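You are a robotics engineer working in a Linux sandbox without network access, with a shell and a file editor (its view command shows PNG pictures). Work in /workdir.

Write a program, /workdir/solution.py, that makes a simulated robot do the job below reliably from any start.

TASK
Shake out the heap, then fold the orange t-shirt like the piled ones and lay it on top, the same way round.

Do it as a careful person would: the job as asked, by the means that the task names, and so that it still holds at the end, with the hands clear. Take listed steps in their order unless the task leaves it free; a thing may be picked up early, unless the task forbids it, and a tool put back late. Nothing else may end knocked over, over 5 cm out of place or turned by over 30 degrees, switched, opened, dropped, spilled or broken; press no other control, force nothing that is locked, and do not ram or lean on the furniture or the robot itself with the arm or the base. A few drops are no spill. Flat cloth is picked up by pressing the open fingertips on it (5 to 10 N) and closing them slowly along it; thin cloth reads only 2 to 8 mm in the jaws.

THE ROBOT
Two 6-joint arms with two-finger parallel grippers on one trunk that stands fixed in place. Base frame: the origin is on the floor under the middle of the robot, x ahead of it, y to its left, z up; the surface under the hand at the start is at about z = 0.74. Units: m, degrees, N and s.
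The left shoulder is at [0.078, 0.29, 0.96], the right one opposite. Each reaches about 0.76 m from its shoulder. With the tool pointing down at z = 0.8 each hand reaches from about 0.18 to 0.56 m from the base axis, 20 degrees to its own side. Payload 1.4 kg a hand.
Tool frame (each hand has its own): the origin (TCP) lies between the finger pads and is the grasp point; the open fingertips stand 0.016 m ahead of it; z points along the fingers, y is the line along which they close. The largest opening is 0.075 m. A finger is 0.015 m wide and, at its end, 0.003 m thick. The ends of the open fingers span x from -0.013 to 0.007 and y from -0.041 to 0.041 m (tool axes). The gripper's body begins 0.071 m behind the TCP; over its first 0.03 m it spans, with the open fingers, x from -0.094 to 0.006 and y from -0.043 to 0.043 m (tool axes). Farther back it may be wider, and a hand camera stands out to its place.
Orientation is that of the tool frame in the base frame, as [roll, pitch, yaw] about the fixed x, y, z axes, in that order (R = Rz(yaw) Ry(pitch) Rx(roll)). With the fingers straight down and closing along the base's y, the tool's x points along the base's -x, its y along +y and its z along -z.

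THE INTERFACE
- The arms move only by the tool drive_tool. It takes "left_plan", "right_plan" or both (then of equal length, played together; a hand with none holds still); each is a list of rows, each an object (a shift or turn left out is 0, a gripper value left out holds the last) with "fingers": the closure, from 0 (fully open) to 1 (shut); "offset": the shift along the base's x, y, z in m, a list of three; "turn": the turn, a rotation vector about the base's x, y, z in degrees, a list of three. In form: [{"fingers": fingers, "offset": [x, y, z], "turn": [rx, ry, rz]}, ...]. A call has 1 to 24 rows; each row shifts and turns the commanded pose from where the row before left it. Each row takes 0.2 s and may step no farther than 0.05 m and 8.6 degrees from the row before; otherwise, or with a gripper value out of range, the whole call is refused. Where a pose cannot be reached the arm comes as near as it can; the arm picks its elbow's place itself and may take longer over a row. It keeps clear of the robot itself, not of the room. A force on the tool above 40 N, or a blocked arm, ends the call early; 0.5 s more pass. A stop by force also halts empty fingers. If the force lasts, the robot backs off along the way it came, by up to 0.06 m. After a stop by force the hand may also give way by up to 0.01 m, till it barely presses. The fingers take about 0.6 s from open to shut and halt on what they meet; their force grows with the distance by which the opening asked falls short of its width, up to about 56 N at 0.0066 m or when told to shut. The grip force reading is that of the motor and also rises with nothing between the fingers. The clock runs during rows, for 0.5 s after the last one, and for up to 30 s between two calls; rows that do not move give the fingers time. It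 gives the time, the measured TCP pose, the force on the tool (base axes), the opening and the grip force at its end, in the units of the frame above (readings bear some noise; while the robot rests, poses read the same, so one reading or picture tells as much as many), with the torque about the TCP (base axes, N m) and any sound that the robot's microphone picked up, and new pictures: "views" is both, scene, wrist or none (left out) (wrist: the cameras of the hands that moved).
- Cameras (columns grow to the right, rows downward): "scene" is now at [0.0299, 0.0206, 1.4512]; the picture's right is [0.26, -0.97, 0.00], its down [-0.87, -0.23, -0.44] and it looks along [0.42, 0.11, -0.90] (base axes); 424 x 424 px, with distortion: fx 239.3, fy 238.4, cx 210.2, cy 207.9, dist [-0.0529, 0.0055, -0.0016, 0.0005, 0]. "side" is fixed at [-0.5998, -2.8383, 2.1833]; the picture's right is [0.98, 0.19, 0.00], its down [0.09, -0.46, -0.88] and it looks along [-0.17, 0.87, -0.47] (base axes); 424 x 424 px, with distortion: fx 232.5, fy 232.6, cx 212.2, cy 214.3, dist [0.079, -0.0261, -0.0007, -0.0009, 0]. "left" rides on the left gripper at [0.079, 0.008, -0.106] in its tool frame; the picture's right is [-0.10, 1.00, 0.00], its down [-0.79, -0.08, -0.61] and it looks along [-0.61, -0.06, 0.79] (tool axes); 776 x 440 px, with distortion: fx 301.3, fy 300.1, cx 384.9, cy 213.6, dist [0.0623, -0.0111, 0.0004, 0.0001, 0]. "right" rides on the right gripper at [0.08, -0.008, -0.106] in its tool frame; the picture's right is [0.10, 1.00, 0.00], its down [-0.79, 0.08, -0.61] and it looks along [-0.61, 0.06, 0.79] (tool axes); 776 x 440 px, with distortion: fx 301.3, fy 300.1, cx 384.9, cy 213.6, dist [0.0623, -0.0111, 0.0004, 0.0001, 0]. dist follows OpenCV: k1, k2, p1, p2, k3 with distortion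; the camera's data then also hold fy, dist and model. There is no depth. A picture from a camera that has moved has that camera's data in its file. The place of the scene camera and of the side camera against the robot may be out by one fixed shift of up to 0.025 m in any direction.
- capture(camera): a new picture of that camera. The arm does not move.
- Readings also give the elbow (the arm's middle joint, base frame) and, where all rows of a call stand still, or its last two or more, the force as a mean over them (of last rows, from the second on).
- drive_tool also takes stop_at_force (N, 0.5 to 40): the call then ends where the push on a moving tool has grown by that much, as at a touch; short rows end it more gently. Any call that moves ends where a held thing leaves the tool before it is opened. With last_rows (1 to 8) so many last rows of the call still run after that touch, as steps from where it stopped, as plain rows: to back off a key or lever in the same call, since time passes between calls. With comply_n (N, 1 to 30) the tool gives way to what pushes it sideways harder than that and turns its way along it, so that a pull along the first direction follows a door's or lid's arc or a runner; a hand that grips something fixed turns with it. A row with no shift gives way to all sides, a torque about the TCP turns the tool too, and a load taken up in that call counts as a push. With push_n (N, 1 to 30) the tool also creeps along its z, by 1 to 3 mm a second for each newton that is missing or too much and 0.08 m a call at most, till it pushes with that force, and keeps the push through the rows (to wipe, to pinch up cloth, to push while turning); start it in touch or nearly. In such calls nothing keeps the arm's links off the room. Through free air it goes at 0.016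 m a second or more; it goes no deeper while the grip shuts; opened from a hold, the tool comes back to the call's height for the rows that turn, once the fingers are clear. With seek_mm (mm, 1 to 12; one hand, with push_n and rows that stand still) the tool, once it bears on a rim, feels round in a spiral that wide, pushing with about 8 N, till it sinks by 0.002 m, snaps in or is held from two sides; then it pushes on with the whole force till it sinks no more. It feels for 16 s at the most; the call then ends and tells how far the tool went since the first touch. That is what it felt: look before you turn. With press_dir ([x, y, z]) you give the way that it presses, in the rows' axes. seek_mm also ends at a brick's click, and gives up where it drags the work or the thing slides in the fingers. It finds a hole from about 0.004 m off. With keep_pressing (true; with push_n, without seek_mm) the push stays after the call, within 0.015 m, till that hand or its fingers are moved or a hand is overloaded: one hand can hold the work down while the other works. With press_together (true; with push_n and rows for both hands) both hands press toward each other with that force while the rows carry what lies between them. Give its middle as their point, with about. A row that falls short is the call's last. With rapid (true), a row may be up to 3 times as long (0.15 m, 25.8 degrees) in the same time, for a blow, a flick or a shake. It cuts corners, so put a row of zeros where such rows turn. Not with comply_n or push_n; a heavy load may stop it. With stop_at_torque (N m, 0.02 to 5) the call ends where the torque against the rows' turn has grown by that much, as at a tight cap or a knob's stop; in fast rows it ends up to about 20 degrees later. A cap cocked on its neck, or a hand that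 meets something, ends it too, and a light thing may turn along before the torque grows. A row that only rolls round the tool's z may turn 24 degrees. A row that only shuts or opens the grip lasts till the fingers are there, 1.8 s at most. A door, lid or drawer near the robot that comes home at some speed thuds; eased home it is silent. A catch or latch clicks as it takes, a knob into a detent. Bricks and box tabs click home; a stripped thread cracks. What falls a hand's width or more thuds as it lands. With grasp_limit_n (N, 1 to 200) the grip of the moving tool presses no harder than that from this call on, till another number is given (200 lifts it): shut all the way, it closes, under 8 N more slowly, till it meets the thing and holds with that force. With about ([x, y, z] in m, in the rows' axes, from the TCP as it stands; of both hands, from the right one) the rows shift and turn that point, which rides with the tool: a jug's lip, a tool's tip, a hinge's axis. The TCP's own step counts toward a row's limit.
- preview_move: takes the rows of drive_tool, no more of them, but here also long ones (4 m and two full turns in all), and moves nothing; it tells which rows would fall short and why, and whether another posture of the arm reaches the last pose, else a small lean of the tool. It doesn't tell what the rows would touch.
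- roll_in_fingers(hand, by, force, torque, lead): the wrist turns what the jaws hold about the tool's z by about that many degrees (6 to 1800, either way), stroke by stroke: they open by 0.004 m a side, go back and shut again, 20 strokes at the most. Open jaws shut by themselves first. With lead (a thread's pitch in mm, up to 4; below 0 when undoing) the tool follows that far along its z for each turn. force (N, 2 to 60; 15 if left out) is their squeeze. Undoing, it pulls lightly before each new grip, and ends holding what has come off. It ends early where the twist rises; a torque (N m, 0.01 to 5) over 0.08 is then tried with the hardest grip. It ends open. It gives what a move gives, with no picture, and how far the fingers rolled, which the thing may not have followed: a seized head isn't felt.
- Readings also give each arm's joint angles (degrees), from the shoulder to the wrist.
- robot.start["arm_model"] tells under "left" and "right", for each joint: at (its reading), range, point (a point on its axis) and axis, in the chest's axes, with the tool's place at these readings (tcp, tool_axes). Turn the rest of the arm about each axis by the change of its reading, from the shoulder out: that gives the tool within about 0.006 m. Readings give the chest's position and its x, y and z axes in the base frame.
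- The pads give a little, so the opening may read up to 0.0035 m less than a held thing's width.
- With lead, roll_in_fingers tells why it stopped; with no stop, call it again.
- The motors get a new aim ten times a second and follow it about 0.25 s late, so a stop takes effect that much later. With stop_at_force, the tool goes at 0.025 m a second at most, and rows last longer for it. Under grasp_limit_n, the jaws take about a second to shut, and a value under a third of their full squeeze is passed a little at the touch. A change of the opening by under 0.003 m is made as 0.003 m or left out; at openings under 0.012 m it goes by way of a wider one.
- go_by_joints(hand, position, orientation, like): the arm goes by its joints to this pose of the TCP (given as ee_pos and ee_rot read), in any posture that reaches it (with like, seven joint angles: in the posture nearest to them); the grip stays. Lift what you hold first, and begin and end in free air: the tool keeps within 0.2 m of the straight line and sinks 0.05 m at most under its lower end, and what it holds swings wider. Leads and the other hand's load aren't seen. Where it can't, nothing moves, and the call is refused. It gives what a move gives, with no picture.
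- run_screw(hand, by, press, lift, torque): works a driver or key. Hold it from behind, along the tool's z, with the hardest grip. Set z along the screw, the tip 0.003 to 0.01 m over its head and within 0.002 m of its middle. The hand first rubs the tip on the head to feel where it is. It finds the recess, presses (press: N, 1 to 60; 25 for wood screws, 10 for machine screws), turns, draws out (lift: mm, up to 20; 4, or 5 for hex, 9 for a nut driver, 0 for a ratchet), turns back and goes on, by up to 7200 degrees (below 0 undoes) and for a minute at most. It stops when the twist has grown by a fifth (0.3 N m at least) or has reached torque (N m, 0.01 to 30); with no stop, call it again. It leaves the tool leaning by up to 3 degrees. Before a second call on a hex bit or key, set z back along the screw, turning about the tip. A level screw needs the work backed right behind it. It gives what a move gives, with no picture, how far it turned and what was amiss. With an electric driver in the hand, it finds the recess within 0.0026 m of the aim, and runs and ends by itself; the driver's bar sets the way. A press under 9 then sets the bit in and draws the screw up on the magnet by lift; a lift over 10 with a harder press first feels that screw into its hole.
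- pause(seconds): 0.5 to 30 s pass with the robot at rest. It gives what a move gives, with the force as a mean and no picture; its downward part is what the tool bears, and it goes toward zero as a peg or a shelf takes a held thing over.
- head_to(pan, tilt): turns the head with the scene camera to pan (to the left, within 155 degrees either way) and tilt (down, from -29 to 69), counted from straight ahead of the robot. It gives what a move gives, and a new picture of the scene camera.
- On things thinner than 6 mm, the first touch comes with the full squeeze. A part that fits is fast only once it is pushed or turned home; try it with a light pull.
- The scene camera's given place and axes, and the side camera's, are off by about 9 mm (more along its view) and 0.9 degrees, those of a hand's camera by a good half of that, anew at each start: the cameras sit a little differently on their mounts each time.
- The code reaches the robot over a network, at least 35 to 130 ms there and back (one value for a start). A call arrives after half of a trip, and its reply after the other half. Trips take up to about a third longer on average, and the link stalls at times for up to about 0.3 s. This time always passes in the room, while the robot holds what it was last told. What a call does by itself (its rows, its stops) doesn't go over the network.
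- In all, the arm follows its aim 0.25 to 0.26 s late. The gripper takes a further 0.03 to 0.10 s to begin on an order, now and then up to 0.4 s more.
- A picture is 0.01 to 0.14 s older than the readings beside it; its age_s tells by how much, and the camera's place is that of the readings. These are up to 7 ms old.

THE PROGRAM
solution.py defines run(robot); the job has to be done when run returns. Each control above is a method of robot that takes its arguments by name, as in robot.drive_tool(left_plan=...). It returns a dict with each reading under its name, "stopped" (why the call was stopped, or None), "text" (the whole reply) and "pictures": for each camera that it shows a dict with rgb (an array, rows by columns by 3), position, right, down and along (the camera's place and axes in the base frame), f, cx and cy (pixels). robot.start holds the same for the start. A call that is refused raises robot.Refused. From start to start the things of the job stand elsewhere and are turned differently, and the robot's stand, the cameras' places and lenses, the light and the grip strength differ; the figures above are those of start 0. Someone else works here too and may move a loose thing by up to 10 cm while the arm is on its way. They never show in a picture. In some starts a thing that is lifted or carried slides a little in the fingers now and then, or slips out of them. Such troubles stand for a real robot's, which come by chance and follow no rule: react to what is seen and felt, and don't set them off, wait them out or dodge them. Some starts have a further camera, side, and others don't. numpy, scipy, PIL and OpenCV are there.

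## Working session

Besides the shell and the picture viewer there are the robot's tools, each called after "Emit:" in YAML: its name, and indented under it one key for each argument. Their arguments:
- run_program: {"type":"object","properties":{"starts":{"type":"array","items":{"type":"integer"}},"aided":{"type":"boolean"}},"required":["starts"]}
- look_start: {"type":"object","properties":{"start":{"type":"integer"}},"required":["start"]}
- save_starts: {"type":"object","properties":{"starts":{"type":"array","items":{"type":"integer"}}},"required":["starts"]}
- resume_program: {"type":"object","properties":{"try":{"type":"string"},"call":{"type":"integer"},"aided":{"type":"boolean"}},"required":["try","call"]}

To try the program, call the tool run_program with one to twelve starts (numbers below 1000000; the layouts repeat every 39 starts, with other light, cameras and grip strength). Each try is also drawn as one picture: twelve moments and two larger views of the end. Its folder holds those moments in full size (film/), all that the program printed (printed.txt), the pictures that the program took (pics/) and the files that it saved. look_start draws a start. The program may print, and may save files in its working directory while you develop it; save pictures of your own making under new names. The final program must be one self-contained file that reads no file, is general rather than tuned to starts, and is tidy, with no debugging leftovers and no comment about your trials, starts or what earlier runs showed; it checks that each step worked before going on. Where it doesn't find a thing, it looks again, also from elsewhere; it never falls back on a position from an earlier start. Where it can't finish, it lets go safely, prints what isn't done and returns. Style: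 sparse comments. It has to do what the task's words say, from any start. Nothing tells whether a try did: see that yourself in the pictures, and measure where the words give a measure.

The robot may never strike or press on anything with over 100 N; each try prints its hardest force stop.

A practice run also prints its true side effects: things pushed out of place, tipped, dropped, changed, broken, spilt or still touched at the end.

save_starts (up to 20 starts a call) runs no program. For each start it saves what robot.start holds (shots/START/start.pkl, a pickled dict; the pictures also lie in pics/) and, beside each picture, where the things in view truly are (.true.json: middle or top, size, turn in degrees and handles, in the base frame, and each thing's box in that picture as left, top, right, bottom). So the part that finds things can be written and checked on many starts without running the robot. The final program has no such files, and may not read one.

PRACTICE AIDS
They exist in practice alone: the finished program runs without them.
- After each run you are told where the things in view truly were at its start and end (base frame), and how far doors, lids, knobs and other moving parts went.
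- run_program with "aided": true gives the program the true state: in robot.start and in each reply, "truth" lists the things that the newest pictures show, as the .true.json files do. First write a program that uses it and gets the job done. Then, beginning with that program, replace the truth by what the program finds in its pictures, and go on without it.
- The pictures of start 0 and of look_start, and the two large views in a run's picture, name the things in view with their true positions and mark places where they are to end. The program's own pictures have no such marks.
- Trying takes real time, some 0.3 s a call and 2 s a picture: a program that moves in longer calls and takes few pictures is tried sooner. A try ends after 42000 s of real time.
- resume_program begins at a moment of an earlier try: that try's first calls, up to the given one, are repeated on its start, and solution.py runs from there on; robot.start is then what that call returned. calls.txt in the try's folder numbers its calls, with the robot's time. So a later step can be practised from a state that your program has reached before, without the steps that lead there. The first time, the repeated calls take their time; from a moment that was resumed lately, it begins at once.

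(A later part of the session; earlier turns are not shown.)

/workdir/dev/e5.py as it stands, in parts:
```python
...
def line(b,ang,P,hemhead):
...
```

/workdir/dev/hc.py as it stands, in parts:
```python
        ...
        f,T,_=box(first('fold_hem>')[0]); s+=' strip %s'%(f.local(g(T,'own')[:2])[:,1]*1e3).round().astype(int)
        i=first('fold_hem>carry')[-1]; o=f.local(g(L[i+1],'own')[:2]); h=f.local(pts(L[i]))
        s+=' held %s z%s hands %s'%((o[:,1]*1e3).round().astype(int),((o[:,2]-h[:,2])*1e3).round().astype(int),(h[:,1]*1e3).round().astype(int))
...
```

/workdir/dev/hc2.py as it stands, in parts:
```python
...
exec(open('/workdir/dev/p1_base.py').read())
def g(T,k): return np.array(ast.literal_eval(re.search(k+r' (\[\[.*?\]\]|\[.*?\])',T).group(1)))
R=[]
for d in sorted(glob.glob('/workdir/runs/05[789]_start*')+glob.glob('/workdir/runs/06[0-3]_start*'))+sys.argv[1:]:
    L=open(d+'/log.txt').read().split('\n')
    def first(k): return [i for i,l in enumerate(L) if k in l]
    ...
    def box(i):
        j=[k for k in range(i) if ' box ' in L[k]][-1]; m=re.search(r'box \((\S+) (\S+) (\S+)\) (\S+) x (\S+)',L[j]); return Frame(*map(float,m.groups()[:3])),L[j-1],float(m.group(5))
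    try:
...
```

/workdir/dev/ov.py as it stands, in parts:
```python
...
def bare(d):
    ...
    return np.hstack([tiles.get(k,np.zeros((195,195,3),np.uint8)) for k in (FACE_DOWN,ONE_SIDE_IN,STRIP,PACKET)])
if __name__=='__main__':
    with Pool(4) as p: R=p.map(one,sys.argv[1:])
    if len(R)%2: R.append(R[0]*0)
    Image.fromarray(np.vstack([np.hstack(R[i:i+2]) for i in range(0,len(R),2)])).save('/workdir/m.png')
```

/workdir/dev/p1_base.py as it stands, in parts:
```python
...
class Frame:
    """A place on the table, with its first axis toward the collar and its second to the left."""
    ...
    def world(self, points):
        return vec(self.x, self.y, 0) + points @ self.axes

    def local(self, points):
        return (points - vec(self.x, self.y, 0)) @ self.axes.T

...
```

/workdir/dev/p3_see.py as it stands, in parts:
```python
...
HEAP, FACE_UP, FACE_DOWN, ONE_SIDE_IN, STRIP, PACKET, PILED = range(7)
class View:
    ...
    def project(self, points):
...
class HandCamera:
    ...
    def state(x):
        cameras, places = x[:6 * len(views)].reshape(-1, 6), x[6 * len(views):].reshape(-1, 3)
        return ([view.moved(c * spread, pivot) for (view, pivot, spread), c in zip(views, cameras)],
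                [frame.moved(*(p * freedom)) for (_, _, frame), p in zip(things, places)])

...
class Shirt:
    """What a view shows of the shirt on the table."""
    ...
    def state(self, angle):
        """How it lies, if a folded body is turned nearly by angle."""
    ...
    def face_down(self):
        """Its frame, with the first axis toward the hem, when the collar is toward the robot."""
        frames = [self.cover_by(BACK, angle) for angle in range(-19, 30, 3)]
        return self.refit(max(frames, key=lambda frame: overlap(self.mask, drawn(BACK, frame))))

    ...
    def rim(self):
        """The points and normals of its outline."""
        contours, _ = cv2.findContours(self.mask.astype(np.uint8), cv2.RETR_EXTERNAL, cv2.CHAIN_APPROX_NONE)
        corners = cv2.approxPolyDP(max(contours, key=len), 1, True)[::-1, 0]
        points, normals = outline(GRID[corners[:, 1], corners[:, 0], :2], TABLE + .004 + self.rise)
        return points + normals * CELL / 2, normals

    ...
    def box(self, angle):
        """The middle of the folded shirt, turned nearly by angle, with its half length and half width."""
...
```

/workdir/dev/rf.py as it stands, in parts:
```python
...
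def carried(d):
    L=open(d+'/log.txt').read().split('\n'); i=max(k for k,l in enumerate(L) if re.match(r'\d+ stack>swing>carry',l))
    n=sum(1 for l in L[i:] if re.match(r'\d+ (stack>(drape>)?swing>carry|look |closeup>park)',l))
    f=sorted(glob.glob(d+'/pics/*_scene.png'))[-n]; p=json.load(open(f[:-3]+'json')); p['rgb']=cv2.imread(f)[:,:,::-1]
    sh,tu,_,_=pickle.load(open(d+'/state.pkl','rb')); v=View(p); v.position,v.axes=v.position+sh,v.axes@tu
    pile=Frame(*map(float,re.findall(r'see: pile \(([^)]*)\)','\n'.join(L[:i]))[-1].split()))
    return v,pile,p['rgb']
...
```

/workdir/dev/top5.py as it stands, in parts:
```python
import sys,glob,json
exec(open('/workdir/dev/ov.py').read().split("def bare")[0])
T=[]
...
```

```bash
cd /workdir; cat dev/p3_see.py; sed -n 1,82p dev/p4_job.py
```

```text
# ---------------------------------------------------------------- sight

def outline(corners, z, step=.005, closed=True):
    """Points along a line of (along, across) corners, and the normals on its left."""
    points, normals = [], []
    for a, b in zip(corners, np.roll(corners, -1, 0) if closed else corners[1:]):
        length = np.linalg.norm(b - a)
        count = max(1, int(length / step))
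        points += [[*(a + (b - a) * (i + .5) / count), z] for i in range(count)]
        normals += [vec(a[1] - b[1], b[0] - a[0], 0) / length] * count
    return np.array(points), np.array(normals)


def joined(*outlines):
    return tuple(np.vstack(parts) for parts in zip(*outlines))


# The shirt's frame has its origin in the star on the chest.
HEM, NECK, COLLAR, HALF_WIDTH = -.219, .125, .141, .135
HALF = [(HEM, .135), (-.015, .135), (-.03, .169), (.045, .216), (.103, .113), (.13, .056), (.141, .047),
        (.129, .025)]
SHIRT = np.array(HALF + [(NECK, 0)] + [(a, -b) for a, b in HALF[::-1]])
BACK = SHIRT * (-1, 1)
HALVED = np.maximum(BACK, (-1, -.08))
STAR = np.array([unit(36 * i)[:2] * (.016 if i % 2 else .04) for i in range(10)])
FOLDED = np.array([(-.083, .062), (-.072, .068), (-.022, .077), (.048, .079), (.066, .075), (.079, .054),
                   (.089, .048), (.083, .03), (.079, 0), (.081, -.02), (.088, -.037), (.078, -.043),
                   (.075, -.062), (.066, -.073), (.05, -.079), (-.064, -.075), (-.077, -.066),
                   (-.083, -.04), (-.087, 0)])
FLAT_EDGES = joined(outline(SHIRT, TABLE + .004), outline(STAR, TABLE + .007))
PILE_EDGES = outline(FOLDED, PILE_TOP - .01)
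NEAR_EDGES = tuple(part[PILE_EDGES[0][:, 0] < -.065] for part in PILE_EDGES)
TRAY = vec(.129, .114)
TRAY_EDGES = outline(TRAY * [(.9, -1), (-1, -1), (-1, .9)], TABLE + .009, .008, closed=False)
# A colour is its strong channel, its weak one and the least log ratio of the two.
ORANGE, TEAL, SLATE = (0, 2, .48), (1, 0, .37), (2, 1, .03)
TABLE_COLOUR = vec(.9, 1, .885)
CELL = .002
GRID = np.stack(np.meshgrid(np.arange(.05, .81, CELL), np.arange(-.64, .6, CELL), [0.], indexing='ij'),
                -1)[:, :, 0]
# The ways in which the shirt can lie.
HEAP, FACE_UP, FACE_DOWN, ONE_SIDE_IN, STRIP, PACKET, PILED = range(7)


class View:
    """A picture with its camera."""

    def __init__(self, picture, cast=1.):
        self.position = np.array(picture['position'], float)
        self.axes = np.array([picture[key] for key in ('right', 'down', 'along')], float).T
        self.focal = vec(picture['f'], picture.get('fy', picture['f']))
        self.centre = vec(picture['cx'], picture['cy'])
        self.lens = picture.get('dist', np.zeros(5))
        rgb = np.where(picture['rgb'] < 252, picture['rgb'] / cast, 255).clip(0, 255)
        self.rgb = cv2.GaussianBlur(rgb.astype(np.float32), (0, 0), .6) + 3

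    def moved(self, change, pivot):
        view, rotation = copy.copy(self), turn(change[3:])
        view.position = pivot + rotation @ (self.position - pivot) + change[:3]
        view.axes = rotation @ self.axes
        return view

    def project(self, points):
        seen = (points - self.position) @ self.axes
        x, y = np.moveaxis(seen[..., :2] / np.maximum(seen[..., 2:], 1e-3), -1, 0)
        k1, k2, p1, p2 = self.lens[:4]
        r = np.minimum(x * x + y * y, 3)
        gain = 1 + k1 * r + k2 * r * r
        return self.centre + self.focal * np.stack([x * gain + 2 * p1 * x * y + p2 * (r + 2 * x * x),
                                                    y * gain + 2 * p2 * x * y + p1 * (r + 2 * y * y)], -1)

    def sample(self, points):
        pixels = self.project(points).astype(np.float32)
        return cv2.remap(self.rgb, pixels, None, cv2.INTER_LINEAR, borderValue=(np.nan,) * 3)

    def tint(self, colour, points):
        """By how much the colour passes its test at the points, allowing for glare, and its chroma."""
        rgb = self.sample(points)
        strong, weak = rgb[..., colour[0]], rgb[..., colour[1]]
        return np.log(strong / weak) + np.clip(strong / 130 - 1.83, 0, 1) - colour[2], strong - weak

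    def cover(self, colour, z):
        """Over GRID at height z: 1 where the colour shows, -1 where another does, 0 where unseen."""
        return np.nan_to_num(np.sign(self.tint(colour, GRID + UP * z)[0]))

    def hide(self, balls):
        """Blanks what these balls of an arm may cover."""
        hidden = np.zeros(self.rgb.shape[:2], np.uint8)
        sizes = (RADII + .015) * self.focal[0] / ((balls - self.position) @ self.axes[:, 2])
        for centre, size in zip(self.project(balls), sizes):
            cv2.circle(hidden, centre.round().astype(int).tolist(), int(np.clip(size, 1, 200)), 1, -1)
        self.rgb[hidden > 0] = np.nan

    def ends(self, colour, points, normals, reach):
        """Where the colour ends along each normal: which were found, and how far out."""
        offsets = np.linspace(-reach, reach, 41)
        level, chroma = self.tint(colour, points[:, None] + normals[:, None] * offsets[:, None])
        width = int(np.clip(.05 / reach, 2, 8))
        crossing = (level[:, :-2 * width] > 0) & (level[:, 2 * width:] < 0)
        drop = np.where(crossing, np.nan_to_num(chroma[:, :-2 * width] - chroma[:, 2 * width:]), 0)
        middle = offsets[width:-width]
        best = middle[(drop * (1 - .5 * np.abs(middle) / reach)).argmax(1)]
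        weight = np.maximum(drop, 0) ** 2 * (np.abs(middle - best[:, None]) < .004)
        return drop.max(1) > 12, (weight @ middle) / (weight.sum(1) + 1e-9)

    def edges(self, colour, points, normals, reach):
        """The same ends in the picture: which were found, their pixels, the pixel normals."""
        found, offsets = self.ends(colour, points, normals, reach)
        spots = points + normals * offsets[:, None]
        pixels = self.project(spots)
        tangent = self.project(spots + np.cross(UP, normals) * 1e-3) - pixels
        return found, pixels[found], (tangent[:, ::-1] * vec(1, -1) / np.sqrt(dot(tangent, tangent)))[found]


def colour_cast(picture):
    """The gains of the camera's three channels, going by the pale table top."""
    rgb = View(picture).sample(GRID[100:330, 70:520] + UP * TABLE).reshape(-1, 3)
    pale = rgb[rgb.min(1) > np.maximum(.6 * rgb.max(1), 75)]
    return np.clip(np.median(pale / pale[:, 1:2], 0) / TABLE_COLOUR, .85, 1.18) if len(pale) > 5000 else 1.


class HandCamera:
    """A hand's camera, set right on its mount by the open fingertips that it shows."""

    def __init__(self, picture, tip, attitude, opening):
        view, ends, seen = View(picture), self.ends(tip, attitude, opening), []
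        for column, row in view.project(ends).round().astype(int):
            patch = view.rgb[row - 45:row + 45, column - 35:column + 35]
            behind, finger = np.median(patch[:8].reshape(-1, 3), 0), patch[-8:].reshape(-1, 3)
            finger = finger[np.argsort(finger.sum(1))[:100]].mean(0)
            dark = biggest((patch - (behind + finger) / 2) @ (behind - finger) < 0)
            top = dark.any(1).argmax()
            seen.append([column - 35 + np.nonzero(dark[top:top + 3])[1].mean(), row - 45 + top] if top
                        else [np.nan] * 2)
        self.shift, self.cast = np.zeros(3), colour_cast(picture)
        if np.isfinite(seen).all():
            fit = least_squares(lambda x: np.r_[(view.project(ends - attitude @ x * .005) - seen).ravel(), x],
                                np.zeros(3))
            if fit.cost < 15:
                self.shift = fit.x * .005

    @staticmethod
    def ends(tip, attitude, opening):
        return tip + np.outer([-1, 1], attitude[:, 1] * (opening / 2 + .0025)) + attitude[:, 0] * .004

    def view(self, picture, tip, attitude, opening):
        """The picture's view, with the gripper blanked."""
        view = View(picture, self.cast)
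        view.position += attitude @ self.shift
        rows, columns = np.indices(view.rgb.shape[:2])
        flare = 1.3 if opening > .02 else .85
        for (column, row), outward in zip(view.project(self.ends(tip, attitude, opening)), (-1, 1)):
            down, out = rows - row + 8, (columns - column) * outward
            view.rgb[(down > 120) | (down > 0) & (out > -12 - .15 * down) & (out < 10 + flare * down)] = np.nan
        return view


def biggest(mask):
    count, labels, stats, _ = cv2.connectedComponentsWithStats(mask.astype(np.uint8), connectivity=4)
    return labels == 1 + stats[1:, 4].argmax() if count > 1 else mask


def island(mask):
    """The biggest patch that does not run out over the border, as woodwork and floor do."""
    _, labels = cv2.connectedComponents(np.pad(mask, 1, constant_values=True).astype(np.uint8), connectivity=4)
    return biggest(mask & (labels != labels[0, 0])[1:-1, 1:-1])


def drawn(corners, frame):
    cells = (frame.world(np.c_[corners, np.zeros(len(corners))]) - GRID[0, 0])[:, 1::-1] / CELL
    mask = np.zeros(GRID.shape[:2], np.uint8)
    return cv2.fillPoly(mask, [np.round(cells * 16).astype(np.int32)], 1, shift=4) > 0


def overlap(a, b):
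    return (a & b).sum() / max((a | b).sum(), 1)


def adjust(views, things, reaches=(.02, .012, .008, .006), freedom=(.03, .03, 10)):
    """Fits cameras and things to the edges seen.

    views: (view, pivot, spread of its six errors); things: (colour, edges, frame).
    """
    def state(x):
        cameras, places = x[:6 * len(views)].reshape(-1, 6), x[6 * len(views):].reshape(-1, 3)
        return ([view.moved(c * spread, pivot) for (view, pivot, spread), c in zip(views, cameras)],
                [frame.moved(*(p * freedom)) for (_, _, frame), p in zip(things, places)])

    def misfit(x):
        cameras, frames = state(x)
        return np.concatenate([x] + [
            dot(cameras[i].project(frames[j].world(things[j][1][0][found])) - pixels, normals)[:, 0]
            * 200 / cameras[i].rgb.shape[1] for i, j, (found, pixels, normals) in matches])

    x = np.zeros(6 * len(views) + 3 * len(things))
    for reach in reaches:
        cameras, frames = state(x)
        matches = [(i, j, camera.edges(colour, frames[j].world(points), normals @ frames[j].axes, reach))
                   for i, camera in enumerate(cameras) for j, (colour, (points, normals), _) in enumerate(things)]
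        x = least_squares(misfit, x, loss='soft_l1', xtol=1e-3, max_nfev=12).x
    return state(x)


def locate(view, colour, edges, frame, reaches=(.02, .012, .008, .006)):
    return adjust([(view, view.position, np.zeros(6))], [(colour, edges, frame)], reaches)[1][0]


def silhouette(points, normals, eye, radius):
    """Where the eye sees a rounded edge end, without the far stretches that it only grazes."""
    rays = points - eye
    slant = dot(rays, normals) / -rays[:, 2:]
    keep = slant[:, 0] < 1
    return (points + normals * radius * (np.hypot(slant, 1) - 1))[keep], normals[keep]


def best_turn(mask, corners, middle):
    angle = max(range(-180, 180, 4), key=lambda a: overlap(mask, drawn(corners, Frame(*middle[:2], a))))
    return Frame(*middle[:2], angle)


def collar_shading(view, frame):
    """How uneven the pile's top looks where the frame puts the collar."""
    along, across = np.meshgrid(np.arange(.015, .066, .003), np.arange(-.036, .037, .003))
    shade = np.log(view.sample(frame.world(np.dstack([along, across, 0 * along + PILE_TOP]))).sum(-1))
    return np.nan_to_num(np.abs(cv2.Laplacian(cv2.GaussianBlur(shade, (0, 0), 1), -1))[2:-2, 2:-2]).mean()


def find_pile(view):
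    top = biggest(view.cover(TEAL, PILE_TOP - .01) > 0)
    if not .018 < top.sum() * CELL ** 2 < .032:
        return None
    rough = best_turn(top, FOLDED, GRID[top].mean(0))
    rough = max((rough.moved(angle=angle) for angle in (0, 90, 180, -90)), key=lambda f: collar_shading(view, f))
    pile = locate(view, TEAL, PILE_EDGES, rough)
    return Frame(pile.x, pile.y, (pile.angle + 180) % 360 - 180)


def find_star(view, pile, z=PILE_TOP + .031):
    """Where the star of the shirt on the pile lies in the pile's frame, or None if its far half does not show."""
    rgb, orange = view.sample(GRID + UP * z), (view.cover(ORANGE, z) > 0) & drawn(1.2 * FOLDED, pile)
    if not orange.any():
        return None
    seen = np.where(orange, -1., rgb.min(-1) > .5 * np.median(rgb[orange, 0]))

    def pattern(frame):
        return (2. * drawn(.95 * STAR, frame) - drawn(1.4 * STAR, frame)) * (frame.local(GRID)[..., 0] > -.004)

    star = pile(0, 0) + offset_between(pattern(pile), seen)
    found = pattern(Frame(*star[:2], pile.angle))
    return pile.local(star)[:2] if seen[found > 0].mean() - seen[found < 0].mean() > .35 else None


def shoulder_slope(view, pile, middle):
    """How steeply the far edge of the shirt on the pile rises toward the right, or None if it does not show."""
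    across = np.linspace(-.055, .055, 21)
    points = np.array([pile(.075, middle + b, PILE_TOP + .016) for b in across])
    found, offsets = view.ends(ORANGE, points, points * 0 + pile.axes[0], .045)
    return -theilslopes(offsets[found], across[found])[0] if found.sum() > 10 else None


def fold_edge(view, pile, grip):
    """Where the fold ends on the pile's first axis, to the left of the hand that holds it at grip."""
    points = np.array([pile(-.06, grip[1] + across, grip[2]) for across in np.linspace(.012, .072, 11)])
    found, offsets = view.ends(ORANGE, points, points * 0 - pile.axes[0], .05)
    return -.06 - np.median(offsets[found]) if found.sum() > 5 else grip[0] - .017


class Shirt:
    """What a view shows of the shirt on the table."""

    def __init__(self, view):
        # The smaller its outline, the more layers it has and the higher its edges lie.
        area = island(view.cover(ORANGE, TABLE + .007) > 0).sum() * CELL ** 2
        self.view, self.rise = view, .013 if area < .035 else .005 if area < .056 else 0
        self.cloth = island(view.cover(ORANGE, TABLE + .007 + self.rise) > 0)
        self.mask = binary_fill_holes(self.cloth)
        self.area = self.mask.sum() * CELL ** 2
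        star = biggest(self.mask & ~self.cloth)
        self.star = GRID[star].mean(0) if .0009 < star.sum() * CELL ** 2 < .004 else None

    def state(self, angle):
        """How it lies, if a folded body is turned nearly by angle."""
        if self.star is not None:
            return FACE_UP if self.spread() else HEAP
        if not self.rise:
            back = self.face_down()
            if self.edge(back, .16, 1) - self.edge(back, .16, -1) > .22:
                return FACE_DOWN if overlap(self.mask, drawn(BACK, back)) > .72 else HEAP
            return ONE_SIDE_IN if overlap(self.mask, drawn(HALVED, self.half_folded(angle))) > .72 else HEAP
        _, length, width = self.box(angle)
        if self.area < .85 * 4 * length * width or not .05 < width < .095:
            return HEAP
        return STRIP if length > .145 else PACKET if .07 < length < .11 else HEAP

    def spread(self):
        """Its frame if it lies open with the front up and the collar away from the robot."""
        if self.star is None:
            return None
        frame = locate(self.view, ORANGE, FLAT_EDGES, best_turn(self.mask, SHIRT, self.star))
        return frame if overlap(self.mask, drawn(SHIRT, frame)) > .75 and abs(frame.angle) < 50 else None

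    def face_down(self):
        """Its frame, with the first axis toward the hem, when the collar is toward the robot."""
        frames = [self.cover_by(BACK, angle) for angle in range(-19, 30, 3)]
        return self.refit(max(frames, key=lambda frame: overlap(self.mask, drawn(BACK, frame))))

    def half_folded(self, angle):
        """The same frame, turned nearly by angle, when the right side is folded in."""
        return self.refit(self.cover_by(HALVED, angle), -1)

    def cover_by(self, corners, angle):
        """The frame at that angle in which these corners cover it best."""
        frame = Frame(.4, 0, angle)
        frame = Frame(*(frame(0, 0) + GRID[self.mask].mean(0) - GRID[drawn(corners, frame)].mean(0))[:2], angle)
        return Frame(*(frame(0, 0) + offset_between(drawn(corners, frame) * 1., self.mask * 1.))[:2], angle)

    def refit(self, back, folded=0):
        """The frame of the face-down shirt, fitted to its body's edges except on the folded side."""
        points, normals = outline(SHIRT, TABLE + .004)
        keep = (points[:, 0] > -.19) & (np.abs(points[:, 1]) < .136) & (-points[:, 1] * folded < .06)
        return locate(self.view, ORANGE, (points[keep], normals[keep]), back.moved(angle=180)).moved(angle=-180)

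    def changed(self, view):
        """The share of its area by which a later view differs, apart from a margin along its outline."""
        cover = view.cover(ORANGE, TABLE + .007 + self.rise)
        gone = (cover < 0) & (distance_transform_edt(self.cloth) > 5)
        come = island(cover > 0) & (distance_transform_edt(~self.mask) > 5)
        return max(gone.sum(), come.sum()) / self.mask.sum()

    def rim(self):
        """The points and normals of its outline."""
        contours, _ = cv2.findContours(self.mask.astype(np.uint8), cv2.RETR_EXTERNAL, cv2.CHAIN_APPROX_NONE)
        corners = cv2.approxPolyDP(max(contours, key=len), 1, True)[::-1, 0]
        points, normals = outline(GRID[corners[:, 1], corners[:, 0], :2], TABLE + .004 + self.rise)
        return points + normals * CELL / 2, normals

    def align(self, view, tip):
        """The view of a hand with a fingertip on the table at tip, moved to agree with this one, and how well."""
        drop = UP * (TABLE + .002 - tip[2])
        view, tip = view.moved(np.r_[drop, 0, 0, 0], tip), tip + drop
        near = view.cover(ORANGE, TABLE + .004 + self.rise) * (np.linalg.norm(GRID[..., :2] - tip[:2], axis=-1) < .08)
        shift = -offset_between(self.mask * 2. - 1, near)
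        rim = self.rim()
        if self.rise:
            rim = silhouette(*rim, view.position + shift, .6 * self.rise)
        view = adjust([(view.moved(np.r_[shift, 0, 0, 0], tip), tip + shift, vec(.01, .01, .001, 4, 4, 4))],
                      [(ORANGE, rim, Frame(0, 0, 0))], (.03, .025, .02, .012, .008), 0)[0][0]
        seen = np.isfinite(view.sample(rim[0] + rim[1] * vec(-.006, .006)[:, None, None])).all((0, 2))
        return view, view.edges(ORANGE, *rim, .006)[0][seen].mean() if seen.any() else 0

    def corners(self, bearing):
        """The frame midway between two grips that lie far out at that bearing to each side, and half their distance."""
        points, normals = self.rim()
        spots = (points - normals * .012)[::2]
        ahead, across, _ = np.moveaxis(spots[:, None] - spots, -1, 0)
        beyond = np.abs(spots[:, 0] - spots[:, 0].clip(.27, .62))
        left, right = (spots @ unit(side * bearing) - 5 * beyond for side in (1, -1))
        score = left[:, None] + right - (np.abs(ahead) > .45 * across) - (across < .08) - (across > .28)
        left, right = spots[list(np.unravel_index(score.argmax(), score.shape))]
        x, y, _ = left - right
        return Frame(*(left + right)[:2] / 2, np.degrees(np.arctan2(-x, y))), max(np.hypot(x, y) / 2, .045)

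    def follow(self, view, back, side, expected):
        """Where the frame back has gone in a later view, going by the outline of the side left lying."""
        points, normals = self.rim()
        points, normals = back.local(points), normals @ back.axes.T
        keep = side * points[:, 1] < np.where(points[:, 0] < -.1, .03, -.02)
        return locate(view, ORANGE, (points[keep], normals[keep]), expected, (.03, .02, .012, .008))

    def cuff(self, back, side):
        """The outermost point of a sleeve."""
        cells = back.local(GRID[self.mask])[:, :2]
        cells = cells[cells[:, 0] < .03]
        return cells[side * cells[:, 1] >= np.percentile(side * cells[:, 1], 99.7)].mean(0)

    def shoulder(self, back, side, widest, inset):
        """A place that far inside the upper seam of a sleeve, as far out as the sleeve allows."""
        across = side * min(widest, abs(self.cuff(back, side)[1]) - .017)
        return vec(self.reach(back, across, -1) + .004 + inset * .87, across - side * inset * .5)

    def edge(self, frame, along, side):
        """How far the cloth goes to that side at this place on the first axis."""
        return self.reach(frame.moved(angle=90), -along, side)

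    def reach(self, frame, across, sign):
        """How far the cloth goes toward the collar (sign 1) or the hem (sign -1) on that line."""
        cells = frame.local(GRID[self.mask])
        along = cells[np.abs(cells[:, 1] - across) < .008, 0] * sign
        return sign * np.percentile(along, 99.5) if len(along) else 0.

    def box(self, angle):
        """The middle of the folded shirt, turned nearly by angle, with its half length and half width."""
        cells = GRID[self.mask]
        frame = Frame(*cells.mean(0)[:2], angle)
        for _ in range(3):
            local = frame.local(cells)
            stations = np.linspace(*np.percentile(local[:, 0], [12, 85]), 9)
            sides = np.array([np.percentile(local[np.abs(local[:, 0] - a) < .006, 1], [0, 100]) for a in stations])
            slope, across = np.polyfit(stations, sides.mean(1), 1)
            ends = np.percentile(local[np.abs(local[:, 1]) < .06, 0], [.3, 99.7])
            frame = frame.moved(ends.mean(), across, np.degrees(slope))
        return frame, np.ptp(ends) / 2, np.diff(sides).mean() / 2


def offset_between(first, second, reach=35):
    """How far the second cover of GRID puts a thing from where the first one does."""
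    score = cv2.matchTemplate(first.astype(np.float32), second[reach:-reach, reach:-reach].astype(np.float32),
                              cv2.TM_CCORR)
    shifts = reach - np.stack(np.indices(score.shape), -1).reshape(-1, 2)
    return np.r_[shifts[(score.ravel() - .3 * dot(shifts, shifts)[:, 0]).argmax()] * CELL, 0]



# ---------------------------------------------------------------- the job

GAZES = ((-8, 62), (-22, 58), (8, 58))
CREASE_AT_SHOULDER, CREASE_AT_HEM = .08, {-1: .05, 1: .056}
PINCH_OPENING, HEM_OPENING, FOLD_OPENING = .04, .05, .056
INSET = .01
LEFT_REACH = .78
STAR_ON_PILE, FOLD_ON_PILE, SQUARE_SLOPE = vec(-.017, -.001), -.054, .035
YOKE = np.clip(FOLDED, (.02, -.04), (1, .04))
FOLD_STAGES = ((1, 0, 0), (.6, .35, .15), (.3, .52, .35), (0, .65, .55), (-.5, .4, .9), (-1, 0, 1))
PATS = ((-.025, 0), (-.048, .018), (-.048, -.018))
MOST_STEPS = 20


def crease_of(back, side):
    """The line along which a side is folded, from the shoulder toward the hem."""
    slant = np.degrees((CREASE_AT_HEM[side] - CREASE_AT_SHOULDER) / .28)
    return back.moved(-.08, side * CREASE_AT_SHOULDER, side * slant)


def pair(frame, z, half, pitch, attitude):
    """Both hands across the frame, half to each side and pitched together; attitude(side) is a hand's own."""
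    both = turn([0, 0, frame.angle]) @ turn([0, -pitch, 0])
    return {hand: (frame(0, SIDE[hand] * half, z), both @ attitude(SIDE[hand])) for hand in HANDS}


def by_corners(frame, height, half, pitch, spread, tilt=10):
    """Hands at two corners of an edge; spread turns their jaws from inward (0) to outward (1)."""
    return pair(frame, FLOOR + height, half, pitch,
                lambda side: turn([-side * tilt, 0, 0]) @ facing(90 + side * (50 * spread - 25)))


def flanking(frame, z, half, pitch=0, tilt=60, roll=0):
    """Hands tilted in from the two sides, one finger over the other; roll turns an end over toward the robot."""
    return pair(frame, z, half, pitch, lambda side: facing(0, 0, -side * tilt) @ turn([0, 0, side * roll]))


def astride(frame, z, half, pitch):
    """Hands side by side that close along the first axis; the right one, its bulk below, is the more upright."""
    return pair(frame, z, half, pitch, lambda side: facing(-90, 42 if side > 0 else -27))


def arch(start, end, height):
    """Poses on an arch from one to the other."""
    return [{hand: (tip + (end[hand][0] - tip) * (1 - np.cos(np.pi * share)) / 2
                    + UP * height * np.sin(np.pi * share),
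                    turn(turn_between(attitude, end[hand][1]) * share) @ attitude)
             for hand, (tip, attitude) in start.items()} for share in np.linspace(0, 1, 7)[1:]]


def span(hand, tip):
    """How far out from its base the arm has to reach."""
    return np.linalg.norm((tip - BASES[hand])[:2])


def reaching(hand, tip, heading):
    """The attitude nearest to that heading in which the hand gets to a place on the table."""
    way, far = tip - BASES[hand], span(hand, tip)
    return facing(np.interp(far, (.55, .7), (heading, np.degrees(np.arctan2(way[1], way[0])))),
                  np.interp(far, (.4, .55, .7), (5, 20, 48)))


def within_reach(frame, half):
    """The frame, drawn toward the left shoulder until the left hand gets to its place in it."""
    tip = frame(0, half)
    return Frame(*(frame(0, 0) - (tip - BASES['left']) * max(1 - LEFT_REACH / span('left', tip), 0))[:2], frame.angle)


class Job:
    def __init__(self, robot):
        self.robot, self.arms = robot, Arms(robot)
        self.gaze, self.cast, self.camera_shift, self.camera_turn = None, 1., np.zeros(3), np.eye(3)
        self.scene = self.shirt = self.pile = self.cameras = None
        self.state, self.angle, self.misses = HEAP, 0, 0
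        self.bias, self.off_middle = dict.fromkeys(HANDS, np.zeros(3)), .003

    # -- looking

    def view(self, reading):
        view = View(reading['pictures']['scene'], self.cast)
```

```bash
cd /workdir; cat > dev/ov2.py <<'E'
# ov2.py dirs: strip and packet on the table, large
import sys,glob,json
exec(open('/workdir/dev/ov.py').read().split("def one")[0])
def one(d):
    B=[b for b in bare(d) if b[3]]; tiles={}; ang=5; strip=None
    for f,p,v,_ in B:
        sh=Shirt(v)
        if sh.area<.01: continue
        try: st=sh.state(ang)
        except Exception: continue
        if st==FACE_DOWN: ang=sh.face_down().angle
        if st==STRIP: strip,L,_=sh.box(ang); rim=sh.rim()[0]
        if st in (STRIP,PACKET) and not (st==PACKET and PACKET in tiles) and strip:
            s=.001; a=np.arange(.19,-.19,-s); b=np.arange(.11,-.11,-s)
            x,y=np.meshgrid(a,b,indexing='ij')
            im=cv2.remap(p['rgb'],v.project(strip.world(np.dstack([x,y,0*x+.755]))).astype(np.float32),None,cv2.INTER_CUBIC)
            cv2.putText(im,d[-3:]+':%s'%f[-13:-10],(4,16),0,.5,(255,255,0),1); cv2.line(im,(110,0),(110,380),(0,255,255),1)
            if st==PACKET:
                for q in strip.local(rim): cv2.circle(im,(int((.11-q[1])/s),int((.19-q[0])/s)),0,(0,0,255))
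            tiles[st]=im
    return np.hstack([tiles.get(k,np.zeros((380,220,3),np.uint8)) for k in (STRIP,PACKET)])
if __name__=='__main__':
    with Pool(4) as p: R=p.map(one,sys.argv[1:])
    while len(R)%4: R.append(R[0]*0)
    Image.fromarray(np.vstack([np.hstack(R[i:i+4]) for i in range(0,len(R),4)])).save('/workdir/m.png')
E
python3 dev/ov2.py runs/094_start*
```

```text
(no output)
```

View /workdir/m.png

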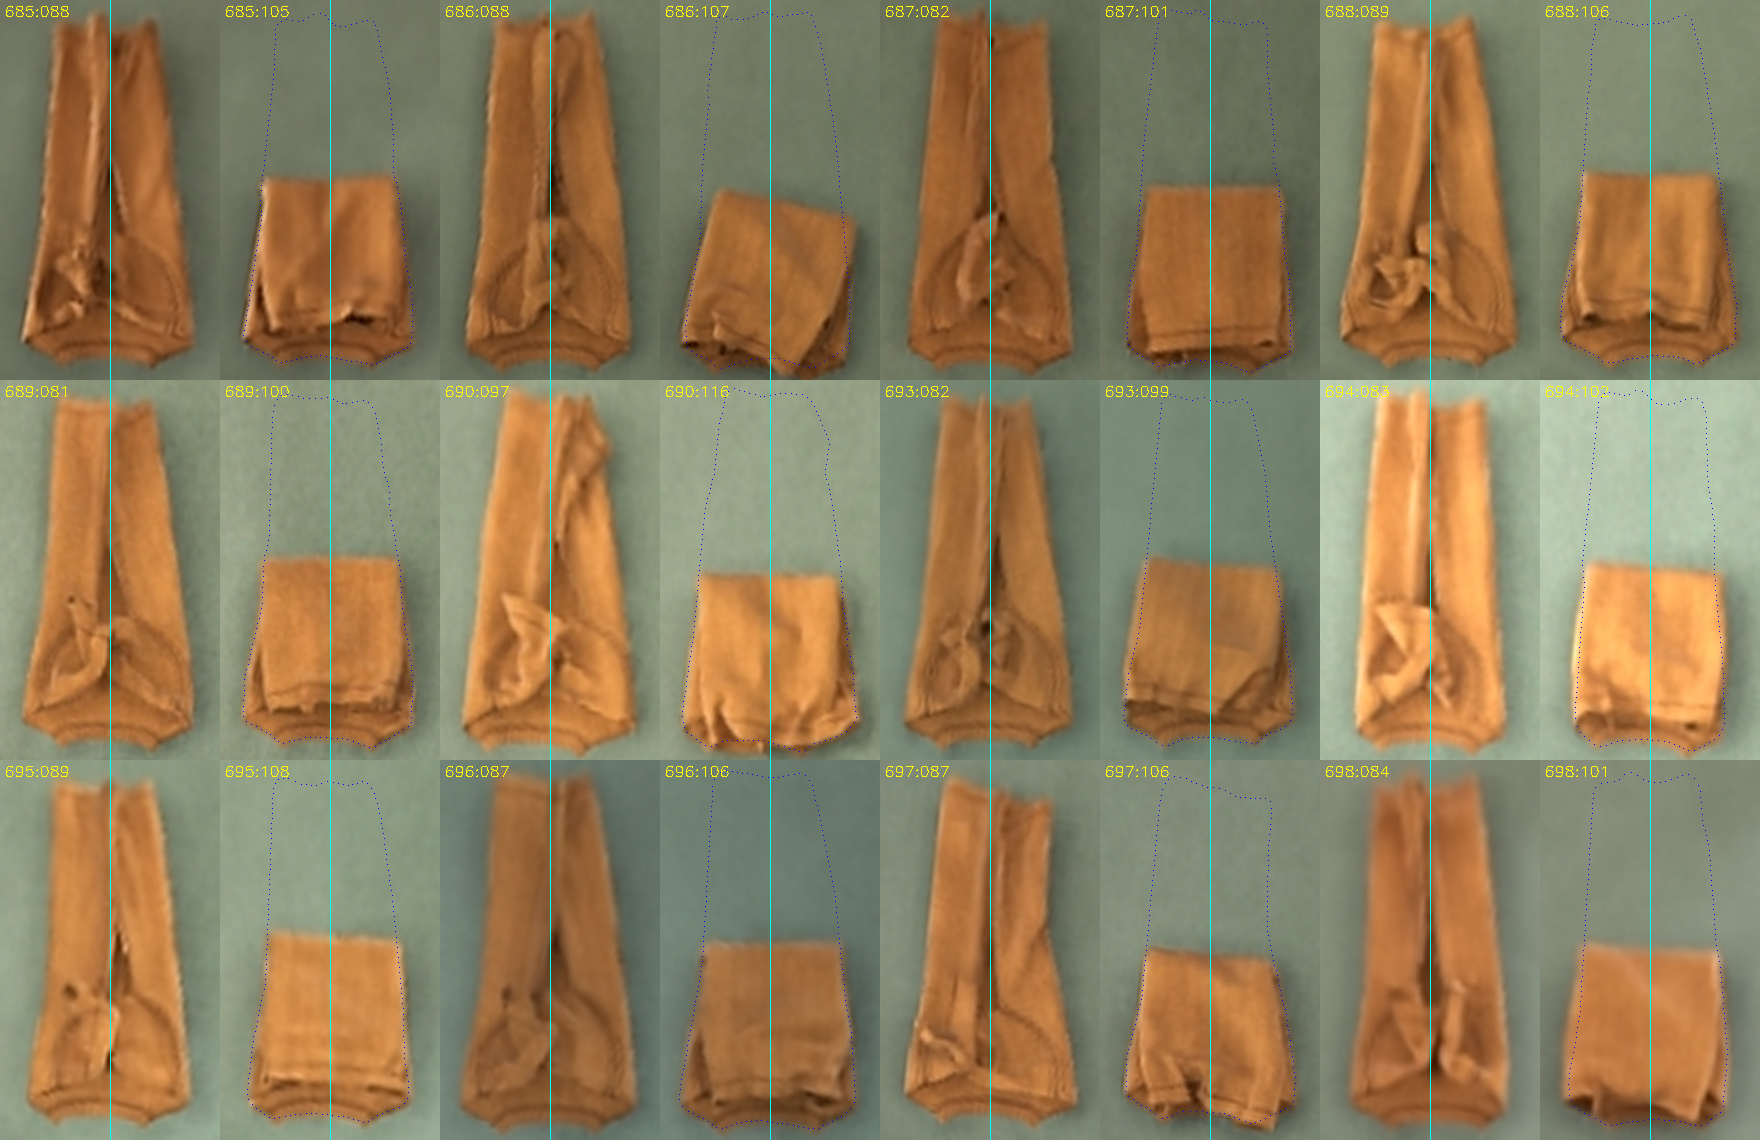

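```bash
cd /workdir; cat > dev/sh.py <<'E'
# sh.py dirs : lateral place of the hem against the neck, on the table and on the pile
import sys,re,numpy as np,ast,os
sys.path.insert(0,'/workdir/dev'); from sv import *
def g(T,k): return np.array(ast.literal_eval(re.search(k+r' (\[\[.*?\]\]|\[.*?\])',T).group(1)))
R=[]
for d in sys.argv[1:]:
    if not os.path.exists(d+'/log.txt'): continue
    L=open(d+'/log.txt').read().split('\n')
    try:
        i=[i for i,l in enumerate(L) if 'fold_hem>carry' in l][-1]
        j=[k for k in range(i) if ' box ' in L[k]][-1]; m=re.search(r'box \((\S+) (\S+) (\S+)\) (\S+) x',L[j]); f=Frame(*map(float,m.groups()[:3]))
        k=[k for k in range(i,len(L)) if ' box ' in L[k]][0]
        def off(T,f): return ((f.local(g(T,'own')[:2])-f.local(g(T,'neck')))*1e3)[:,1]
        a=off(L[k-1],f)
        p=Frame(*map(float,re.findall(r'pile \(([^)]*)\)',''.join(l for l in L if ' T c' in l))[-1].split()))
        e=[n for n,l in enumerate(L) if 'drape>' in l][-1]
        T=[l for l in L[e:] if ' T c' in l]
        pk=[L[n+1] for n,l in enumerate(L) if 'peek' in l and ' T c' in L[n+1]]
        b,c=off(T[0],p),off(T[-1],p); q=off(pk[-1],p) if pk else b*np.nan
        print(d[5:].replace('_start','/'),'table',a.round(),'peek',q.round(),'draped',b.round(),'end',c.round(),'shift %5.1f %5.1f %5.1f'%((q-a).mean(),(b-a).mean(),(c-a).mean()),'pile %.2f %.2f %3.0f'%(p.x,p.y,p.angle),'peeks',len(pk),'centre',sum('centre>stroke>travel' in l for l in L))
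        R.append([a.mean(),(q-a).mean(),(b-a).mean(),(c-a).mean()])
    except Exception as x: print(d,x)
print(np.nanmean(R,0).round(1),np.nanstd(R,0).round(1))
E
python3 dev/sh.py runs/093_start*; python3 dev/sh.py runs/06[0-3]_start* | tail -50
```

```text
093/675 table [ 24. -12.] peek [ 18. -15.] draped [ 17. -16.] end [ 18. -17.] shift  -4.5  -5.6  -5.4 pile 0.37 -0.18 -10 peeks 2 centre 0
093/676 table [10. 37.] peek [24.  9.] draped [27. 11.] end [26. 11.] shift  -6.8  -4.1  -5.0 pile 0.32 -0.30  27 peeks 2 centre 0
093/677 table [ 16. -22.] peek [ 38. -20.] draped [ 36. -24.] end [ 37. -25.] shift  12.3   9.1   9.3 pile 0.37 -0.41  26 peeks 1 centre 0
093/678 table [ 31. -37.] peek [ 65. -53.] draped [ 65. -51.] end [ 65. -52.] shift   8.6   9.9   9.5 pile 0.38 -0.28 -22 peeks 3 centre 0
093/679 table [  7. -66.] peek [ 31. -94.] draped [ 30. -95.] end [  28. -100.] shift  -2.0  -2.8  -5.9 pile 0.37 -0.20 -17 peeks 2 centre 1
093/680 table [ 24. -43.] peek [ 13. -50.] draped [ 13. -49.] end [ 13. -49.] shift  -9.0  -8.4  -8.6 pile 0.32 -0.38  18 peeks 2 centre 0
093/681 table [ 24. -42.] peek [ 33. -34.] draped [ 31. -35.] end [ 32. -34.] shift   8.4   7.2   7.8 pile 0.40 -0.28   9 peeks 1 centre 0
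093/682 table [26.  0.] peek [ 53. -26.] draped [ 53. -25.] end [ 54. -24.] shift   0.4   0.9   1.5 pile 0.41 -0.33 -12 peeks 2 centre 0
093/683 table [ 19. -28.] peek [ 51. -36.] draped [ 50. -36.] end [ 52. -37.] shift  11.9  11.4  12.3 pile 0.38 -0.33  -4 peeks 1 centre 0
093/684 table [-34.  -5.] peek [-26. -21.] draped [-26. -22.] end [-28. -24.] shift  -4.5  -5.0  -6.6 pile 0.36 -0.36 -10 peeks 1 centre 0
093/691 table [ 45. -67.] peek [ 83. -41.] draped [ 82. -41.] end [ 82. -41.] shift  32.0  31.3  31.5 pile 0.42 -0.23 -27 peeks 2 centre 0
093/692 table [ 33. -31.] peek [ 49. -29.] draped [ 50. -29.] end [ 50. -29.] shift   9.2   9.5   9.5 pile 0.39 -0.16  14 peeks 1 centre 0
[-3.8  4.7  4.5  4.2] [13.5 11.  10.6 11.1]
060/196 table [ 19. -16.] peek [ 28. -30.] draped [ 30. -29.] end [ 29. -29.] shift  -2.6  -1.1  -1.6 pile 0.43 -0.39  25 peeks 1 centre 0
runs/060_start197 list index out of range
060/198 table [  3. -26.] peek [ 11. -36.] draped [  3. -42.] end [  2. -42.] shift  -0.8  -7.8  -8.0 pile 0.33 -0.29  -3 peeks 2 centre 0
060/199 table [  1. -54.] peek [ 13. -85.] draped [ 10. -87.] end [  9. -88.] shift  -9.7 -12.0 -13.3 pile 0.42 -0.26  13 peeks 1 centre 0
060/201 table [-10.  -1.] peek [ -9. -46.] draped [ -7. -45.] end [ -6. -44.] shift -22.0 -20.5 -19.5 pile 0.34 -0.26   0 peeks 2 centre 0
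060/203 table [ 19. -33.] peek [ 33. -43.] draped [ 34. -42.] end [ 34. -42.] shift   2.0   3.0   3.2 pile 0.40 -0.20  -6 peeks 3 centre 0
060/206 table [ -4. -34.] peek [ -0. -58.] draped [  0. -58.] end [ -1. -59.] shift -10.2 -10.2 -10.8 pile 0.49 -0.38   9 peeks 2 centre 0
060/208 table [ -1. -37.] peek [ 21. -49.] draped [ 21. -49.] end [ 19. -51.] shift   5.3   5.1   3.3 pile 0.32 -0.30  27 peeks 2 centre 0
060/212 table [  9. -31.] peek [ 24. -25.] draped [ 25. -24.] end [ 26. -24.] shift  10.5  11.6  11.9 pile 0.33 -0.38  18 peeks 1 centre 0
060/219 table [-21.  29.] peek [-3. 24.] draped [-2. 23.] end [-2. 24.] shift   6.9   6.7   7.5 pile 0.34 -0.40  10 peeks 2 centre 0
060/220 table [  6. -35.] peek [ 21. -38.] draped [ 21. -38.] end [ 20. -39.] shift   5.6   5.6   4.6 pile 0.31 -0.29   1 peeks 2 centre 0
060/225 table [-47.  -3.] peek [ -7. -17.] draped [ -3. -13.] end [ -2. -13.] shift  12.3  16.4  16.8 pile 0.28 -0.33   3 peeks 2 centre 0
061/235 table [ 42. -12.] peek [ 43. -16.] draped [ 43. -17.] end [ 44. -18.] shift  -1.9  -2.1  -1.8 pile 0.43 -0.39  26 peeks 2 centre 0
061/236 table [ 75. -29.] peek [ 94. -24.] draped [ 94. -25.] end [ 92. -27.] shift  12.1  11.2   9.4 pile 0.42 -0.27  20 peeks 2 centre 0
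061/237 table [-36.  20.] peek [-34.   9.] draped [-33.  10.] end [-32.   9.] shift  -4.3  -3.2  -3.1 pile 0.33 -0.29  -3 peeks 1 centre 0
061/242 table [ 30. -29.] peek [ 37. -61.] draped [ 37. -61.] end [ 38. -61.] shift -12.2 -12.2 -11.6 pile 0.40 -0.20  -6 peeks 2 centre 0
061/245 table [-44.  -3.] peek [30. 14.] draped [29. 13.] end [25. 10.] shift  45.2  44.2  40.7 pile 0.49 -0.38   9 peeks 2 centre 0
061/246 table [ 14. -60.] peek [ 39. -43.] draped [ 37. -44.] end [ 35. -47.] shift  20.7  19.7  16.9 pile 0.36 -0.18  -9 peeks 1 centre 0
061/247 table [  9. -11.] peek [ 17. -41.] draped [ 18. -41.] end [ 14. -45.] shift -10.7 -10.3 -14.4 pile 0.32 -0.30  27 peeks 2 centre 0
061/248 table [ 28. -32.] peek [ 35. -67.] draped [ 36. -69.] end [ 36. -69.] shift -14.4 -14.6 -14.6 pile 0.37 -0.41  26 peeks 1 centre 0
061/259 table [-23.  -1.] peek [ -0. -32.] draped [ -0. -32.] end [  2. -32.] shift  -4.2  -4.2  -3.2 pile 0.31 -0.29   1 peeks 2 centre 0
061/263 table [ 18. -30.] peek [ 55. -13.] draped [ 56. -12.] end [ 57. -11.] shift  26.7  27.7  28.7 pile 0.39 -0.16  15 peeks 3 centre 0
061/264 table [ 10. -17.] peek [ 54. -21.] draped [ 50. -27.] end [ 52. -26.] shift  19.8  14.7  16.2 pile 0.28 -0.33   3 peeks 2 centre 0
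061/265 table [21. 31.] peek [27.  6.] draped [26.  5.] end [26.  4.] shift  -9.0 -10.0 -11.1 pile 0.34 -0.21  11 peeks 2 centre 0
062/237 table [ 21. -24.] peek [ 22. -36.] draped [ 22. -36.] end [ 21. -37.] shift  -5.8  -5.8  -6.7 pile 0.33 -0.29  -3 peeks 2 centre 0
062/246 table [ 9. 32.] peek [36. 32.] draped [36. 32.] end [34. 30.] shift  13.6  13.5  12.0 pile 0.37 -0.18  -9 peeks 2 centre 0
062/274 table [-33.  -9.] peek [ -3. -10.] draped [-3. -8.] end [-3. -9.] shift  14.3  15.4  14.8 pile 0.43 -0.39  27 peeks 1 centre 0
062/277 table [-10. -72.] peek [ 15. -92.] draped [ 14. -94.] end [ 14. -94.] shift   2.3   1.3   0.7 pile 0.42 -0.26  13 peeks 1 centre 0
062/281 table [36. -2.] peek [34. -9.] draped [ 34. -10.] end [ 33. -10.] shift  -4.6  -5.4  -5.7 pile 0.40 -0.20  -6 peeks 2 centre 0
062/284 table [ -5. -45.] peek [  7. -50.] draped [  7. -50.] end [  6. -50.] shift   3.3   3.3   2.8 pile 0.49 -0.38   9 peeks 2 centre 0
062/286 table [-11.   7.] peek [  8. -21.] draped [  7. -21.] end [  8. -20.] shift  -4.7  -5.1  -4.7 pile 0.32 -0.30  27 peeks 2 centre 0
062/290 table [  6. -33.] peek [ 17. -46.] draped [ 17. -46.] end [ 16. -47.] shift  -1.2  -1.6  -2.2 pile 0.32 -0.38  18 peeks 2 centre 0
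062/296 table [ 16. -34.] peek [ 12. -39.] draped [  8. -41.] end [  9. -42.] shift  -4.4  -7.1  -7.1 pile 0.29 -0.24   9 peeks 2 centre 0
062/302 table [35. -9.] peek [ 66. -28.] draped [ 64. -29.] end [ 66. -28.] shift   6.1   4.8   6.0 pile 0.39 -0.16  15 peeks 3 centre 0
062/303 table [ -6. -17.] peek [ 20. -27.] draped [ 19. -28.] end [ 20. -28.] shift   7.8   6.9   7.3 pile 0.28 -0.33   3 peeks 2 centre 0
062/304 table [-37.  -1.] peek [-39. -53.] draped [-41. -55.] end [-39. -53.] shift -27.4 -29.4 -27.2 pile 0.34 -0.21  11 peeks 3 centre 0
063/248 table [  5. -27.] peek [ -0. -41.] draped [ -3. -44.] end [ -1. -43.] shift  -9.9 -12.4 -11.1 pile 0.37 -0.41  26 peeks 2 centre 0
063/303 table [ 25. -54.] peek [ 19. -60.] draped [ 14. -69.] end [ 15. -68.] shift  -5.7 -12.7 -11.8 pile 0.28 -0.33   3 peeks 1 centre 0
063/304 table [16. -5.] peek [  8. -31.] draped [  7. -31.] end [  7. -32.] shift -17.1 -17.7 -18.0 pile 0.34 -0.21  11 peeks 3 centre 0
063/312 table [ 31. -24.] peek [44. -8.] draped [44. -8.] end [41. -9.] shift  14.7  15.2  12.9 pile 0.43 -0.40  -6 peeks 3 centre 0
063/314 table [ -1. -89.] peek [ 14. -84.] draped [ 14. -86.] end [ 13. -86.] shift   9.9   9.4   8.8 pile 0.42 -0.26  19 peeks 2 centre 0
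063/315 table [ 29. -31.] peek [ 29. -47.] draped [ 27. -47.] end [ 28. -47.] shift  -8.2  -9.1  -8.5 pile 0.33 -0.29  -3 peeks 3 centre 0
063/317 table [-33.   3.] peek [-40. -35.] draped [-40. -35.] end [-38. -33.] shift -21.8 -21.8 -20.7 pile 0.39 -0.36 -22 peeks 1 centre 0
063/318 table [ -8. -14.] peek [ -8. -47.] draped [ -8. -46.] end [ -7. -46.] shift -16.6 -16.1 -15.6 pile 0.34 -0.26   0 peeks 1 centre 0
063/319 table [-31.  24.] peek [30. 41.] draped [28. 39.] end [26. 37.] shift  38.9  37.1  34.9 pile 0.39 -0.34  16 peeks 3 centre 0
063/322 table [ 13. -38.] peek [ 28. -61.] draped [ 27. -62.] end [ 23. -66.] shift  -4.2  -5.2  -9.2 pile 0.37 -0.25   1 peeks 1 centre 0
063/323 table [-15. -44.] peek [  2. -41.] draped [  2. -44.] end [  0. -45.] shift  10.1   8.8   7.4 pile 0.49 -0.38   9 peeks 1 centre 0
063/324 table [-18.  14.] peek [-24. -16.] draped [-23. -16.] end [-23. -15.] shift -18.2 -17.6 -16.8 pile 0.36 -0.19  -7 peeks 1 centre 0
[-8.   0.8  0.1 -0.2] [14.9 14.7 14.8 14.3]
```

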